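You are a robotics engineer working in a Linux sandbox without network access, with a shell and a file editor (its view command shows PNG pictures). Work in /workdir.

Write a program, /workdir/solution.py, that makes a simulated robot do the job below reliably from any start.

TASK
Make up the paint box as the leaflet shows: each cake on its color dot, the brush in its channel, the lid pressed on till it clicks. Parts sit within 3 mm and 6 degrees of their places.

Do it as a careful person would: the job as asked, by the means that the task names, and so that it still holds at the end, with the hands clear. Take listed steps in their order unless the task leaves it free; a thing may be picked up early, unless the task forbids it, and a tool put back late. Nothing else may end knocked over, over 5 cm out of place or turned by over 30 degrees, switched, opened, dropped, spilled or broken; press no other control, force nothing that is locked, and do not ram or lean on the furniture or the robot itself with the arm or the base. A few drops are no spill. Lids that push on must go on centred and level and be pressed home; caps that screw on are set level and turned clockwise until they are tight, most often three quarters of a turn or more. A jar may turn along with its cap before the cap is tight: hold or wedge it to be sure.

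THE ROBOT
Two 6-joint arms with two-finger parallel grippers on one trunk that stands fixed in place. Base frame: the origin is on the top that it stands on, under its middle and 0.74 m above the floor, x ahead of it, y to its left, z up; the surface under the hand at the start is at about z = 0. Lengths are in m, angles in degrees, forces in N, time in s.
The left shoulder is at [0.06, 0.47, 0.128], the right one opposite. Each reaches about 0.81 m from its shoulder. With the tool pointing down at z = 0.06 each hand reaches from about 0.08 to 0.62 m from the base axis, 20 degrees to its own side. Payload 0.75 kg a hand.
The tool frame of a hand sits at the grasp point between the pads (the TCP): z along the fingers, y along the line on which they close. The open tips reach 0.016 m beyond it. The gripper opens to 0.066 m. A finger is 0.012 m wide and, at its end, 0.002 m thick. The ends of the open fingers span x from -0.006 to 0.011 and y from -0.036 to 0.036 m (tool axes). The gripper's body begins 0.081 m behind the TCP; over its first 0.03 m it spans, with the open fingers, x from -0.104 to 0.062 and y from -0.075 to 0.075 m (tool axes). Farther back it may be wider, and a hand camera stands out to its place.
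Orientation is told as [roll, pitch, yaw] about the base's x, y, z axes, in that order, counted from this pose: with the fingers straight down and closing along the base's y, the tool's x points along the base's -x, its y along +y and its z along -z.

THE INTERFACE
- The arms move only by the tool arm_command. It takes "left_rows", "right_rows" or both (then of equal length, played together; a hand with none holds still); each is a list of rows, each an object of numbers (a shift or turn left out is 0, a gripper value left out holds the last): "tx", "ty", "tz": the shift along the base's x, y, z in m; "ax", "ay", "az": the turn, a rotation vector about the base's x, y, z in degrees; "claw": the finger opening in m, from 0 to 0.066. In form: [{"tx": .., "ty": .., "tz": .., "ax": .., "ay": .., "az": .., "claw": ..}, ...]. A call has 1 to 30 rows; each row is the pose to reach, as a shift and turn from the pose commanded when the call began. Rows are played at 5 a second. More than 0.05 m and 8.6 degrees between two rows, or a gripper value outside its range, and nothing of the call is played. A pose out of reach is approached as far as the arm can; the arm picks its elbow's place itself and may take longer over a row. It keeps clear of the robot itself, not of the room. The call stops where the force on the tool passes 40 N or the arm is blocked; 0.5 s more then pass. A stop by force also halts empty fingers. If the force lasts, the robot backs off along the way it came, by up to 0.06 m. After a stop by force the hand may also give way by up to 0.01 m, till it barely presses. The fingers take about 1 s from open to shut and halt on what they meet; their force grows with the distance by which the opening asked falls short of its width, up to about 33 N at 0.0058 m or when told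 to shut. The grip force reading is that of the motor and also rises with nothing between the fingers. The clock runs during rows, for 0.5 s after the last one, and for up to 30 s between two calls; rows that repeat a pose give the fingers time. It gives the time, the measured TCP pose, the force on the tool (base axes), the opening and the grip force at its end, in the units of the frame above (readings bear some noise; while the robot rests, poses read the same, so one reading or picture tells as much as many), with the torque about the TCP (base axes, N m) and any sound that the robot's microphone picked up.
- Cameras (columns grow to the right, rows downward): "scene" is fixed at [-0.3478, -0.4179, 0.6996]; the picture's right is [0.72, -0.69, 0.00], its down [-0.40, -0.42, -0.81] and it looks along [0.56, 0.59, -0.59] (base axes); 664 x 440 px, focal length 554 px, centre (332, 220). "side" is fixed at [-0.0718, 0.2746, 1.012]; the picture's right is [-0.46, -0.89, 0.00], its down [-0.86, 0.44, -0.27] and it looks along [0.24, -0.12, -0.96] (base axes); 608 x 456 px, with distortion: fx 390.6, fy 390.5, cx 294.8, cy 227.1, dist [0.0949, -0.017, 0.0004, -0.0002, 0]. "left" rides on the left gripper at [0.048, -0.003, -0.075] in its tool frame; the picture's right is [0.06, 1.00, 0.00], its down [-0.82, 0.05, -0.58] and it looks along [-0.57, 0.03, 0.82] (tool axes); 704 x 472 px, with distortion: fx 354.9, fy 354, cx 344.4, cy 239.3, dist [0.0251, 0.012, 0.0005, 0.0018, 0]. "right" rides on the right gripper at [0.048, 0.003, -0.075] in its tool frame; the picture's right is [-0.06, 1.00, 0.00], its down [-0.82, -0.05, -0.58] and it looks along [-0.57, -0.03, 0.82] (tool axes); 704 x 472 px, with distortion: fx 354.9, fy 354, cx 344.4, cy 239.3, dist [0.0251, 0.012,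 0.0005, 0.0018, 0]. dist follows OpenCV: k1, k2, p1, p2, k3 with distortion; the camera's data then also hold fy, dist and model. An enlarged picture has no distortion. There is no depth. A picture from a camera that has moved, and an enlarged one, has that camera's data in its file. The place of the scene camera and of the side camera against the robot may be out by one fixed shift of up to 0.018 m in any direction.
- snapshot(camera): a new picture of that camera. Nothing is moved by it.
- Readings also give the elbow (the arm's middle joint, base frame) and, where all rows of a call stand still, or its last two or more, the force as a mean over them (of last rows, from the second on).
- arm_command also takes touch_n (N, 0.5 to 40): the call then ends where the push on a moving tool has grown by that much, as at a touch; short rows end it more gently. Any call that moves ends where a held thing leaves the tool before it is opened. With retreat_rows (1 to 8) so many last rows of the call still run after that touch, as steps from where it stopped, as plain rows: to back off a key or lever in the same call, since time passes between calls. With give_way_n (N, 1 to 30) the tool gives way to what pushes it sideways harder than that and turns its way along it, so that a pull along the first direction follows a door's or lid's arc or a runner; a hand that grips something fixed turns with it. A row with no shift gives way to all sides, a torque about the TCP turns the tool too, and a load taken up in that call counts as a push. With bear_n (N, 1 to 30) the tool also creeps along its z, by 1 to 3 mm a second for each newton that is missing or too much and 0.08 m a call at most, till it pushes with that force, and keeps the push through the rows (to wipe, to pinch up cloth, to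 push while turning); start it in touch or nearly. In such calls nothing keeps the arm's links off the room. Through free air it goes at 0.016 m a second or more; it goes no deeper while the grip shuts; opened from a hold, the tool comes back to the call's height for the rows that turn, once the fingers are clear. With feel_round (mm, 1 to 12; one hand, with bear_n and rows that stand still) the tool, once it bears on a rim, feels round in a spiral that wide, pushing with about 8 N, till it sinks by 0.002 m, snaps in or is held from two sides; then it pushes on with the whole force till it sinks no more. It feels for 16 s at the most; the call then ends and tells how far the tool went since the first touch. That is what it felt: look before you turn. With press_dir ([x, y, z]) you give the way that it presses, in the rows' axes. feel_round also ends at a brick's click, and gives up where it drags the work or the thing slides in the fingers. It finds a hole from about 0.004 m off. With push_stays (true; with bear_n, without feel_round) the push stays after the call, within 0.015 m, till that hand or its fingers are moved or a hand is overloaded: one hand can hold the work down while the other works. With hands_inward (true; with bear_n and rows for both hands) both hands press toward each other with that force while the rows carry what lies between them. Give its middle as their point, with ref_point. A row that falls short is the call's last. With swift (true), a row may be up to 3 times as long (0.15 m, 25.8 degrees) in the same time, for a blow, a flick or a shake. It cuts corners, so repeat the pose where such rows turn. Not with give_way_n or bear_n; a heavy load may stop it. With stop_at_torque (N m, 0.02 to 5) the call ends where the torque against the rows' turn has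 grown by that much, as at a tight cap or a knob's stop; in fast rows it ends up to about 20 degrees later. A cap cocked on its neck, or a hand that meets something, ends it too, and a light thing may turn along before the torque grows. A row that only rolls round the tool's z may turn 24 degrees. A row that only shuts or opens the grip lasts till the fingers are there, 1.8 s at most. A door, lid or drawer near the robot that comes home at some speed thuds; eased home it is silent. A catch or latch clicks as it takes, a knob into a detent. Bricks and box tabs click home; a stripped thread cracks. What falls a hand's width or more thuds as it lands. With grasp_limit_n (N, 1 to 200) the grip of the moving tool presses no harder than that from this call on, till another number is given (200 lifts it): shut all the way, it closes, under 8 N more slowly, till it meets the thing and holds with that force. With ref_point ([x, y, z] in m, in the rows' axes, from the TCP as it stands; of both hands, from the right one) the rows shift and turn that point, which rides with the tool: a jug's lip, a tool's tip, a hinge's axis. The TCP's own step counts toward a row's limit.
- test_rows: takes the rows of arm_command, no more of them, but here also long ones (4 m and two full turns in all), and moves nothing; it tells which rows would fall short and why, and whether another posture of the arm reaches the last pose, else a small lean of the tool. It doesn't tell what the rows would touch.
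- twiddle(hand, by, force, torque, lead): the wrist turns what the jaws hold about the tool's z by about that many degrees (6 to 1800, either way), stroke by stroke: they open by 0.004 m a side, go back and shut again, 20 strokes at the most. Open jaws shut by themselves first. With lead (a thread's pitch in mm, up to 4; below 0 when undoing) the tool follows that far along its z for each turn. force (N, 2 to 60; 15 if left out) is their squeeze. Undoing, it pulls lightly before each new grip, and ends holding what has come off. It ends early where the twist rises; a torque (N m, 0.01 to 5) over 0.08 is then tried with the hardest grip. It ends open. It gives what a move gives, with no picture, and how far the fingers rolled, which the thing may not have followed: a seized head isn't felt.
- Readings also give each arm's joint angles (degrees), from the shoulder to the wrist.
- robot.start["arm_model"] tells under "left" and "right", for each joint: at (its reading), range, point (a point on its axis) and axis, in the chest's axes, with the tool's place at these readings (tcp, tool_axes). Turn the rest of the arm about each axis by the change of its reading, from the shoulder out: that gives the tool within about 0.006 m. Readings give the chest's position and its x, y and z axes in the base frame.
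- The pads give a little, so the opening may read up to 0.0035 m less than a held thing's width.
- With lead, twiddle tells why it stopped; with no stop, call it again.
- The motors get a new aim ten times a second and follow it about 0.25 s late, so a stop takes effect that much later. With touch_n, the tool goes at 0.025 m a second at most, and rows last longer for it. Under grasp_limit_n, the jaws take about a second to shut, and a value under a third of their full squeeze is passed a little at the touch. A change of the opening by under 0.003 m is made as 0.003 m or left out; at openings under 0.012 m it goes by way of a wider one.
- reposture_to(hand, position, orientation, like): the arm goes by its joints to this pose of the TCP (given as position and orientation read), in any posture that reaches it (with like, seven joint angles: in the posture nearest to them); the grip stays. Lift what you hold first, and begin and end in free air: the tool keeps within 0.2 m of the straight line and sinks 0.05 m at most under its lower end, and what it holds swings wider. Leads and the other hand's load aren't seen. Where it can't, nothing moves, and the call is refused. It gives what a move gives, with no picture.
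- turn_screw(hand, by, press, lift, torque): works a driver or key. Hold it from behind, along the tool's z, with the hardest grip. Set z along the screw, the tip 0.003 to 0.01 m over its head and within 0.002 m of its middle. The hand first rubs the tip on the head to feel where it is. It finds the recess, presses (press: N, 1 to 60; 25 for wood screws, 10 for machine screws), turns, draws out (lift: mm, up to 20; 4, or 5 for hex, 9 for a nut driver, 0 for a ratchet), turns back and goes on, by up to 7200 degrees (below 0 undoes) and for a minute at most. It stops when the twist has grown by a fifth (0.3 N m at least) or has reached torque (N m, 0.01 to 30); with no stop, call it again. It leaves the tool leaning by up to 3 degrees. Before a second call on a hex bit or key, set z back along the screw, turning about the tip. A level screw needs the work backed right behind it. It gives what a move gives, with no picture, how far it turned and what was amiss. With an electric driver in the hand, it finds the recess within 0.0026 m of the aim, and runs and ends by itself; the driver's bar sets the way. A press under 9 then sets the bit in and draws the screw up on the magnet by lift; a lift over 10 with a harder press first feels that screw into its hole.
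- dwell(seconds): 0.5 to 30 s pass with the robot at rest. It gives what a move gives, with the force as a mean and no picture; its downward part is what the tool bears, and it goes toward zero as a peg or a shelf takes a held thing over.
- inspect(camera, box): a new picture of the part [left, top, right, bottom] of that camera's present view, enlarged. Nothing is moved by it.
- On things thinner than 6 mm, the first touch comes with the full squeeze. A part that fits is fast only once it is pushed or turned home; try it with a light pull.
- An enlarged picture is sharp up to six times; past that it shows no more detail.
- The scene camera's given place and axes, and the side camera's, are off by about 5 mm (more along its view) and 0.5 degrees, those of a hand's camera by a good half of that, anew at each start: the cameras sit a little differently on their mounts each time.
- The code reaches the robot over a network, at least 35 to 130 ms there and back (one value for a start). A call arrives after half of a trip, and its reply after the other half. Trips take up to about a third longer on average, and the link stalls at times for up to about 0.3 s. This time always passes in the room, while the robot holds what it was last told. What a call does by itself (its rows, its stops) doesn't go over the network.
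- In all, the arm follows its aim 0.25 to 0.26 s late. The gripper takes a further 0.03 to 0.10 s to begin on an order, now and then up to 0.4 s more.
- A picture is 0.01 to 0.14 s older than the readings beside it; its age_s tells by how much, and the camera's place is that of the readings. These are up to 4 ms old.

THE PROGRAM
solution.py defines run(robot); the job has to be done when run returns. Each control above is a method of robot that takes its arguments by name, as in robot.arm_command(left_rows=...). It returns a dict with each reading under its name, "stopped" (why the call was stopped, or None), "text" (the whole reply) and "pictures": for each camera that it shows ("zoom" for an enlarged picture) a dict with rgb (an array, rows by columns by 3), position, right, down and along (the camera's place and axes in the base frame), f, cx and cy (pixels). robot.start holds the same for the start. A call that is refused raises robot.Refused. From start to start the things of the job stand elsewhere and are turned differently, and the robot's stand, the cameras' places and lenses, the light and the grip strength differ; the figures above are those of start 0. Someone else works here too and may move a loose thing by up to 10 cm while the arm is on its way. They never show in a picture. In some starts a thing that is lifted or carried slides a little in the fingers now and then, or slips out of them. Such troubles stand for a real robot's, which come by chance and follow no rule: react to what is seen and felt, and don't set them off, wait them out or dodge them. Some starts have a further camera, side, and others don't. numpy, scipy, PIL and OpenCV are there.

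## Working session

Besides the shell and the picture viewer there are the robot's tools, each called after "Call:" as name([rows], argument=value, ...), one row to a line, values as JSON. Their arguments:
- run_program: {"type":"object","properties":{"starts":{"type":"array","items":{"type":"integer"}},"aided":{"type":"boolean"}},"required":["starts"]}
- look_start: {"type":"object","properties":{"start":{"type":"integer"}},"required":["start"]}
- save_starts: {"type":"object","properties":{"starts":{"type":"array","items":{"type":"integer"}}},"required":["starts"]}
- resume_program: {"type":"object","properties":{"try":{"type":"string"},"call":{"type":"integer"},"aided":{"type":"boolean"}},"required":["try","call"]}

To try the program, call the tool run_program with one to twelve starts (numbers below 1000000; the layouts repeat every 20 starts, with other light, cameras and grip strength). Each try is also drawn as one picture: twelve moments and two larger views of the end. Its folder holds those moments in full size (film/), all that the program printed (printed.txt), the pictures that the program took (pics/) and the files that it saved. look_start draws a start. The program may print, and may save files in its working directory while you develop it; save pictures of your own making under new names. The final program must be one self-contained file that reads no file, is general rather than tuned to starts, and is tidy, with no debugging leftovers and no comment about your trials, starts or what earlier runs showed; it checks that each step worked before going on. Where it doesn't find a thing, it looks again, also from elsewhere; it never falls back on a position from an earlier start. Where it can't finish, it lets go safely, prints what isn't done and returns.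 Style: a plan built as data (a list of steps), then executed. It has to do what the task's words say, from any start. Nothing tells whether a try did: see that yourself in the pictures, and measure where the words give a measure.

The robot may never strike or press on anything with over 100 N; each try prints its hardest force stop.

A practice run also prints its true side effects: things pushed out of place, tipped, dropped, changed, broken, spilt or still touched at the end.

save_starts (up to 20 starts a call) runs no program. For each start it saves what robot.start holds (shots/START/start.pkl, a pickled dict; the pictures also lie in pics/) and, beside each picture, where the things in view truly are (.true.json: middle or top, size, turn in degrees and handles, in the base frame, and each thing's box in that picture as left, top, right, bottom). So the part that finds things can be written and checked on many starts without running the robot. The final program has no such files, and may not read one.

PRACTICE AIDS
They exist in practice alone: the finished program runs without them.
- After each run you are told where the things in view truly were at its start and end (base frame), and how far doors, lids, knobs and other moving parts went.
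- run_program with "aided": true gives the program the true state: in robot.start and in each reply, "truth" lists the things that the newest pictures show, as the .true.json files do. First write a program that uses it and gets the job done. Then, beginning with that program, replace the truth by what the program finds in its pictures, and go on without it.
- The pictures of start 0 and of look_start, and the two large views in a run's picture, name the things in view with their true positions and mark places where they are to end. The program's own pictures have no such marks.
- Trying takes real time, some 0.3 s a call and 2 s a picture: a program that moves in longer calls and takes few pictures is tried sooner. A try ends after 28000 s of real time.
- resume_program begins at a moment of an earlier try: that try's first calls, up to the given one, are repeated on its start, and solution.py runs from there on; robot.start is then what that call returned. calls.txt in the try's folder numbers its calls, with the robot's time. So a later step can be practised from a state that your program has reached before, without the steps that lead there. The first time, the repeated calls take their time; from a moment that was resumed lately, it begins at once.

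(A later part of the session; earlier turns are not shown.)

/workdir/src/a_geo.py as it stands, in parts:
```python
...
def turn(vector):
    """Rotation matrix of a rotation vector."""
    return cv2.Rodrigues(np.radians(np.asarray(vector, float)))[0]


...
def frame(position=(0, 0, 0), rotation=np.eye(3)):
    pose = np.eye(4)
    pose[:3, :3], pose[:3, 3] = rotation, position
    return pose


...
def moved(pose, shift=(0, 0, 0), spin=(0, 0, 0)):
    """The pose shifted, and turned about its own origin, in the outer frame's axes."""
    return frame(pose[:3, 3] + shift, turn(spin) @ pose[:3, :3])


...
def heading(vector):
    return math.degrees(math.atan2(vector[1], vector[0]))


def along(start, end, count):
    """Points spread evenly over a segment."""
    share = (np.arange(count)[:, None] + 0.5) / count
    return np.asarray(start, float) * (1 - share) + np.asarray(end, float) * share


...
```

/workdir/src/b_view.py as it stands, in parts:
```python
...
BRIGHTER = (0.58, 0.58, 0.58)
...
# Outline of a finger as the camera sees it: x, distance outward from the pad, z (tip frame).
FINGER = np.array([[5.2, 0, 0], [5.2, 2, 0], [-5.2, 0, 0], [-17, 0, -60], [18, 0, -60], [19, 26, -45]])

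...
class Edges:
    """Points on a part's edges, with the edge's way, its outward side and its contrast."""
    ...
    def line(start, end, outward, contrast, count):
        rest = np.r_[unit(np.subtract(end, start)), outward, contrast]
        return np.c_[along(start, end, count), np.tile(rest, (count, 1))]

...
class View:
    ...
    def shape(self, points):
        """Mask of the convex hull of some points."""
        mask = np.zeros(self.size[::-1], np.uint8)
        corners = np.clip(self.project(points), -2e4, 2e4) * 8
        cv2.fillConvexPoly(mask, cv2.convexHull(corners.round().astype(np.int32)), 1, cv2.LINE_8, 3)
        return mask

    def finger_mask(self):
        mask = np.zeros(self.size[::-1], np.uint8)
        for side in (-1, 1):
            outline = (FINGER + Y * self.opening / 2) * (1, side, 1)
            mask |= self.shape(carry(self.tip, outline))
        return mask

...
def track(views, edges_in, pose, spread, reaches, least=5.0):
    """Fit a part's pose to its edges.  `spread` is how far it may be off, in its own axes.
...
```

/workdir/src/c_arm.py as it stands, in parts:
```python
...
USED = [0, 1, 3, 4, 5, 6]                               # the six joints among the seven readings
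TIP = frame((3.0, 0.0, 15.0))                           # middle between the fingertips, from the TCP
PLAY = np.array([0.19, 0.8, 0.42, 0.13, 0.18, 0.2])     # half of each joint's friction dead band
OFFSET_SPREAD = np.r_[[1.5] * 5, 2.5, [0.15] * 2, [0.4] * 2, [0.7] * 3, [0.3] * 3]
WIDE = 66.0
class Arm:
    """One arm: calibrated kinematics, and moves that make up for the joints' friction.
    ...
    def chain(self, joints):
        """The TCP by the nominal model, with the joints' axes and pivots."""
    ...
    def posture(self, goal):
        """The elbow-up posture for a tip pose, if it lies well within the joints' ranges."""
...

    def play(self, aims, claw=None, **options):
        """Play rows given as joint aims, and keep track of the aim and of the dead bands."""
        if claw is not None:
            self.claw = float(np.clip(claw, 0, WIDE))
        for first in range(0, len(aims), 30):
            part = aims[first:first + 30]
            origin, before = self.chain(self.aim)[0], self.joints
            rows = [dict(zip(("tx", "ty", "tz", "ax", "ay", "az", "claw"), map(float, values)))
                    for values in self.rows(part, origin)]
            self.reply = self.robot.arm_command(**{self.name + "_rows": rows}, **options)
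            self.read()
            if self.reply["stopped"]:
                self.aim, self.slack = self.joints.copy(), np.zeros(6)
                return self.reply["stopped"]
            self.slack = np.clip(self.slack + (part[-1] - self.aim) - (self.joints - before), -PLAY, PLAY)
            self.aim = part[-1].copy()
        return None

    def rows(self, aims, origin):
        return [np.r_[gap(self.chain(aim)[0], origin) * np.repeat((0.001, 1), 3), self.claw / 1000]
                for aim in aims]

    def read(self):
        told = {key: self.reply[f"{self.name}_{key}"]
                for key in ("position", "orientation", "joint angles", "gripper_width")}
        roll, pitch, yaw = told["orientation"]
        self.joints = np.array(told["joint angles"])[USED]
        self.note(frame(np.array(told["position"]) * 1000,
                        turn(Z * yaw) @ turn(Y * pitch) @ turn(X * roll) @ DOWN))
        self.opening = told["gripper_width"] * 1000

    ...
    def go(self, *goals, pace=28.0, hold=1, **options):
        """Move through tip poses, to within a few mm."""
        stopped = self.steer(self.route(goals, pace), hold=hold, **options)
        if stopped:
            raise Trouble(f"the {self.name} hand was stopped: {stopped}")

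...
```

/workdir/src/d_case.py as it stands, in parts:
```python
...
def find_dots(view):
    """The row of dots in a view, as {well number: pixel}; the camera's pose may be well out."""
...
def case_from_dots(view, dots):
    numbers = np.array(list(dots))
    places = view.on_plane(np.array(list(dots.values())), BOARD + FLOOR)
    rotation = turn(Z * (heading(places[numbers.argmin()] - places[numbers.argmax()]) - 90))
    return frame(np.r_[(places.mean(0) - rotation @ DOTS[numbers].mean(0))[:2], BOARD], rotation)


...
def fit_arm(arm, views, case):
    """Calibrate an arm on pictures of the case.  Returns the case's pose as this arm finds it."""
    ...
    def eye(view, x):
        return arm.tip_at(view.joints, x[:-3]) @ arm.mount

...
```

View /workdir/v/a.png

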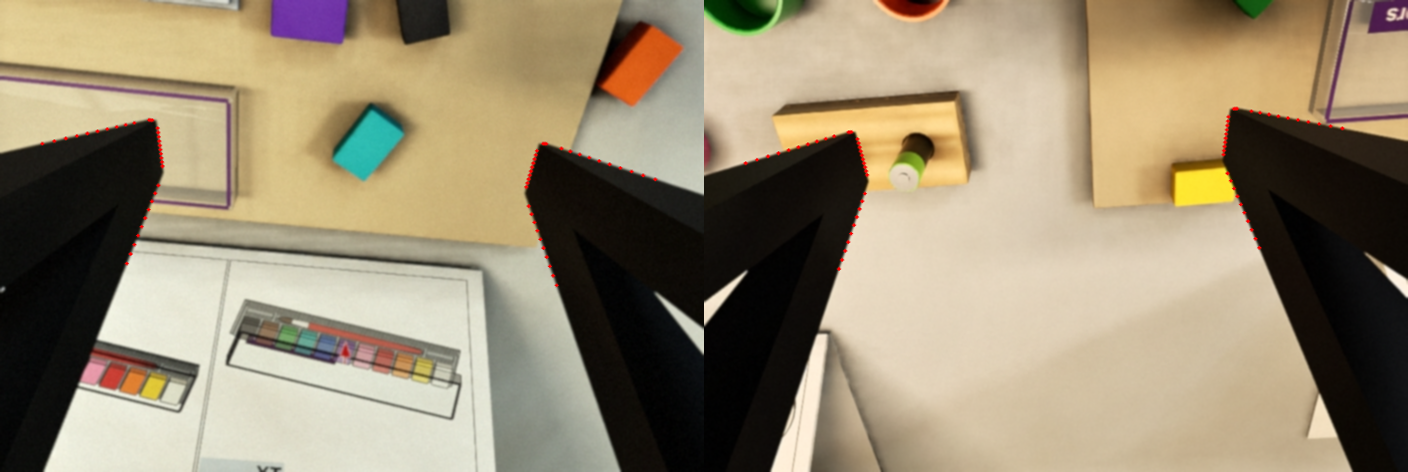

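```bash
cd /workdir; df -h . | tail -1; python3 - <<'E'
import re
def sub(f,a,b):
    s=open(f).read(); assert a in s,(f,a); open(f,'w').write(s.replace(a,b))
sub('src/b_view.py',"FINGER = np.array([[5.2, 0, 0], [5.2, 2, 0], [-5.2, 0, 0], [-17, 0, -60], [18, 0, -60], [19, 26, -45]])",
"FINGER = np.array([[5, 0, 0], [5, 1.5, 0], [-5, 0, 0], [-29.7, 6.6, -75], [19.7, 35.4, -75], [0, 60, -80]])")
sub('src/c_arm.py',"frame((3.0, 0.0, 15.0)) ","frame((3.45, 0.0, 16.3))")
sub('src/c_arm.py',"[0.7] * 3, [0.3] * 3]","[1.2] * 3, [0.3] * 3]")
s=open('src/c_arm.py').read()
a=s.index("    def play("); b=s.index("    def read(")
s=s[:a]+'''    def play(self, aims, claw=None, **options):
        """Play rows given as joint aims, and keep track of the aim and of the dead bands."""
        if claw is not None:
            self.claw = float(np.clip(claw, 0, WIDE))
        steps = []
        for last, aim in zip([self.aim, *aims], aims):
            stride = gap(self.chain(aim)[0], self.chain(last)[0])
            count = max(1, math.ceil(norm(stride[:3]) / 46), math.ceil(norm(stride[3:]) / 8.2))
            steps += [last + (aim - last) * (k + 1) / count for k in range(count)]
        for first in range(0, len(steps), 21):
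            part = steps[first:first + 21]
            origin, before = self.chain(self.aim)[0], self.joints
            rows = [self.row(aim, origin) for aim in part]
            self.reply = self.robot.arm_command(**{self.name + "_rows": rows}, **options)
            self.read()
            if self.reply["stopped"]:
                self.aim, self.slack = self.joints.copy(), np.zeros(6)
                return self.reply["stopped"]
            self.slack = np.clip(self.slack + (part[-1] - self.aim) - (self.joints - before), -PLAY, PLAY)
            self.aim = part[-1].copy()
        return None

    def row(self, aim, origin):
        step = gap(self.chain(aim)[0], origin)
        values = *(step[:3] / 1000), *step[3:], self.claw / 1000
        return dict(zip(("tx", "ty", "tz", "ax", "ay", "az", "claw"), map(float, values)))

'''+s[b:]
open('src/c_arm.py','w').write(s)
E
cat >> src/d_case.py <<'E'
def fit_fingers(arm, views):
    """Find where the hand camera sits against the fingertips.  Returns the share of edges that fit."""
    def finger_edges(view, _):
        rows = []
        for side in (-1, 1):
            near, outer, far, far_up, outer_up = (FINGER[:5] + Y * view.opening / 2) * (1, side, 1)
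            rows += [Edges.line(near - X, far + X, -Y * side, BRIGHTER, 10),
                     Edges.line(*along(far, far_up, 20)[[0, 5]], -Y * side, BRIGHTER, 10),
                     Edges.line(*along(outer, outer_up, 20)[[0, 5]], X, BRIGHTER, 10)]
        return Edges(rows)

    for view in views:
        view.eye = arm.mount
    tip, share = track(views, finger_edges, np.eye(4), [4, 4, 4, 0.05, 0.05, 0.05], (6, 5, 3, 1.5, 0.8), 20)
    if share > 0.5:
        arm.mount = inv(tip) @ arm.mount
    for view in views:
        view.eye = view.tip @ arm.mount
        view.fingers = view.finger_mask()
    return share


def hand_pose(position, yaw=0.0, lean=(0, 0, 0)):
    """A tip pose with the fingers down, turned by `yaw` and then leant."""
    return frame(position, turn(lean) @ turn(Z * yaw) @ DOWN)


def viewing(point, distance, yaw=0.0, lean=(0, 0, 0)):
    """A tip pose from which the camera sees a point just short of the fingertips."""
    pose = hand_pose(point, yaw, lean)
    return pose @ frame((-44.5 + 0.27 * (distance + 91), 0, -distance))


E
cat > build.py <<'E'
import glob,sys
s=''.join(open(f).read() for f in sorted(glob.glob('/workdir/src/[a-y]_*.py')))
for extra in sys.argv[1:]: s+='\n'+open(extra).read()
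open('/workdir/solution.py','w').write(s.rstrip()+'\n')
E
cat > dev.py <<'E'
import pickle,time
np.set_printoptions(precision=2,suppress=True,linewidth=200)
LOG=[]; TAG=['']
class Spy:
    def __init__(s,robot): s.r=robot; s.start=robot.start; s.Refused=robot.Refused; s.n=0; s.truth=robot.start.get('truth')
    def __getattr__(s,name):
        def f(**kw):
            s.n+=1; r=getattr(s.r,name)(**kw)
            if 'truth' in r: s.truth=r['truth']
            if name=='arm_command':
                extra=[l for l in r['text'].split('\n') if not l.startswith(('time','left_','right_','chest','left joints','right joints'))]
                if extra: print('   [call %d]'%s.n,' | '.join(extra)[:300])
            if name=='inspect': s.pic={k:v for k,v in r['pictures']['zoom'].items() if k!='rgb'}
            return r
        return f
_look=Arm.look
def look(self,*a,**k):
    v=_look(self,*a,**k); v.n=self.robot.n
    LOG.append(dict(n=self.robot.n,h=self.name,tag=TAG[0],pic=self.robot.pic,joints=v.joints,eye=v.eye,tip=v.tip,opening=v.opening,truth=self.robot.truth)); return v
Arm.look=look
def dump(robot,**kw):
    st={k:v for k,v in robot.start.items()}
    st['pictures']={c:{**p,'rgb':np.zeros((p['rgb'].shape[0],p['rgb'].shape[1],0),np.uint8)} for c,p in st['pictures'].items()}
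    pickle.dump(dict(start=st,log=LOG,**kw),open('log.pkl','wb'))
E
cat > x1.py <<'E'
def run(robot):
    robot=Spy(robot); arms=[Arm(robot,'left'),Arm(robot,'right')]; cal={}
    truth=[t for t in robot.start['truth'] if t['name']=='paint cake']
    park=lambda a:a.go(hand_pose((230,a.side*370,200)))
    try:
        park(arms[1])
        for arm in arms:
            s=arm.side; TAG[0]='cal'
            arm.go(hand_pose((250,s*130,190)),hold=2); V=[arm.look()]
            case=case_from_dots(V[0],find_dots(V[0]))
            y=np.clip(case[1,3]*s+40,50,120)*s; x=case[0,3]+7
            for d,yaw,lean,dy in [(70,0,(0,0,0),0),(80,80*s,(0,0,0),-20),(130,0,(0,14,0),10),(110,-45*s,(0,-14,0),10),(120,-90*s,(-20*s,0,0),0),(110,-90*s,(12*s,0,0),40),(50,-90*s,(0,0,0),40)]:
                g=viewing((x,y+dy*s,12),d,yaw,lean)
                if arm.posture(g) is None: print('skip',d,yaw,lean); continue
                arm.go(g,hold=2); V.append(arm.look())
            sh=fit_fingers(arm,V); case,err=fit_arm(arm,V,case)
            print(arm.name,'fingers',round(sh,2),'case',case[:3,3],round(heading(case[:3,0]),2),round(err,2),arm.offsets)
            cal[arm.name]=(arm.mount,arm.offsets,case)
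            TAG[0]='survey'; cy=case[1,3]
            for x,dy,lean in[(320,170,0),(320,310,0),(220,270,0),(170,270,15)]:
                g=hand_pose((x,cy+s*dy,190),0,(0,lean,0))
                arm.go(g,hold=2); arm.look()
            for t in truth:
                c=np.array(t['centre'])*1000
                if (c[1]-cy)*s<0: continue
                TAG[0]='A'
                opts=[(0,0),(-45*s,0),(45*s,0)] if c[0]<340 else [(180,15),(-150*s,15),(-120*s,20)]
                G=[g for g in(viewing(c,75,yaw,(0,-l,0)) for yaw,l in opts) if arm.posture(g) is not None]
                if not G: print('no view',c); continue
                arm.go(moved(arm.tip,Z*max(0,85-arm.tip[2,3])),G[0],hold=2); arm.look(c,45)
                TAG[0]='B'
                yaws=sorted([t['yaw'],t['yaw']+180],key=lambda a:math.cos(math.radians(a))*(1 if c[0]>340 else -1))
                G=[g for g in(hand_pose(c,a,(0,-20*(c[0]>370),0))@frame((0,0,-50)) for a in yaws) if arm.posture(g) is not None]
                if not G: print('no view B',c); continue
                arm.go(moved(G[0],Z*20),G[0],hold=2); arm.look(c,30)
            arm.go(moved(arm.tip,Z*60)); park(arm)
    finally: dump(robot,cal=cal)
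E
python3 build.py dev.py x1.py
```

```text
/dev/vda        252G  1.8G   80G   3% /
```

Call:
run_program(starts=[20], aided=true)

```text
start 20: the program ran to its end; ended at 185 s after 105 calls; force stops 0; side effects: none; picture: runs/005_start20/film.png
truly, at the start (base frame, m): paint cake middle [0.091, 0.337, 0.007], turned -145.0 degrees; paint cake middle [0.27, -0.166, 0.016], turned 0.0 degrees; paint cake middle [0.278, 0.285, 0.016], turned 56.0 degrees; paint cake middle [0.405, -0.245, 0.011], turned -31.0 degrees; paint cake middle [0.401, -0.189, 0.016], turned 3.0 degrees; paint cake middle [0.2, 0.255, 0.016], turned -142.0 degrees; paint cake middle [0.281, -0.243, 0.011], turned -53.0 degrees; paint cake middle [0.362, 0.26, 0.016], turned -86.0 degrees; paint cake middle [0.242, -0.116, 0.016], turned 61.0 degrees; paint cake middle [0.384, 0.383, 0.007], turned -98.0 degrees; paint cake middle [0.397, 0.306, 0.016], turned 51.0 degrees; paint brush middle [0.202, 0.07, 0.022], turned -90.0 degrees; paint case lid middle [0.363, 0.07, 0.018], turned -90.0 degrees; paint case middle [0.272, 0.07, 0.013], turned -90.0 degrees; paint kit board middle [0.297, 0.07, 0.011], turned -90.0 degrees; timer battery middle [0.36, -0.317, 0.029], turned -90.0 degrees
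truly, at the end (base frame, m): paint cake middle [0.091, 0.337, 0.007], turned -145.0 degrees; paint cake middle [0.27, -0.166, 0.016], turned 0.0 degrees; paint cake middle [0.278, 0.285, 0.016], turned 56.0 degrees; paint cake middle [0.405, -0.245, 0.011], turned -31.0 degrees; paint cake middle [0.401, -0.189, 0.016], turned 3.0 degrees; paint cake middle [0.2, 0.255, 0.016], turned -142.0 degrees; paint cake middle [0.281, -0.243, 0.011], turned -53.0 degrees; paint cake middle [0.336, 0.332, 0.016], turned -87.0 degrees; paint cake middle [0.242, -0.116, 0.016], turned 61.0 degrees; paint cake middle [0.384, 0.383, 0.007], turned -98.0 degrees; paint cake middle [0.397, 0.306, 0.016], turned 51.0 degrees; paint brush middle [0.202, 0.07, 0.022], turned -90.0 degrees; paint case lid middle [0.363, 0.07, 0.018], turned -90.0 degrees; day cup middle [0.21, -0.397, 0.015], turned -90.0 degrees; day cup middle [0.28, -0.375, 0.015], turned -90.0 degrees; day cup middle [0.21, -0.324, 0.015], turned -90.0 degrees
left fingers 1.0 case [274.47  66.38   9.  ] 0.15 0.36 [-1.47 -0.23  0.14  4.23  0.32  1.91 -0.01 -0.02 -0.2  -0.12 -0.22 -0.65  0.08 -0.04 -0.07 -0.03]
   [call 26] left hand out of reach, approached as far as the arm can: row 7 (row 7: the arm would meet the robot's body; short by 0.004 m and 1.0 degrees)
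   [call 28] left hand out of reach, approached as far as the arm can: row 1 (row 1: the arm would meet the robot's body; short by 0.007 m and 6.0 degrees)
right fingers 0.98 case [274.86  71.     9.  ] 0.93 0.61 [-0.63 -0.69 -0.06  2.53 -0.19  1.24  0.03 -0.03 -0.31 -0.13 -0.46 -0.58  0.14  0.01  0.34  0.02]
```

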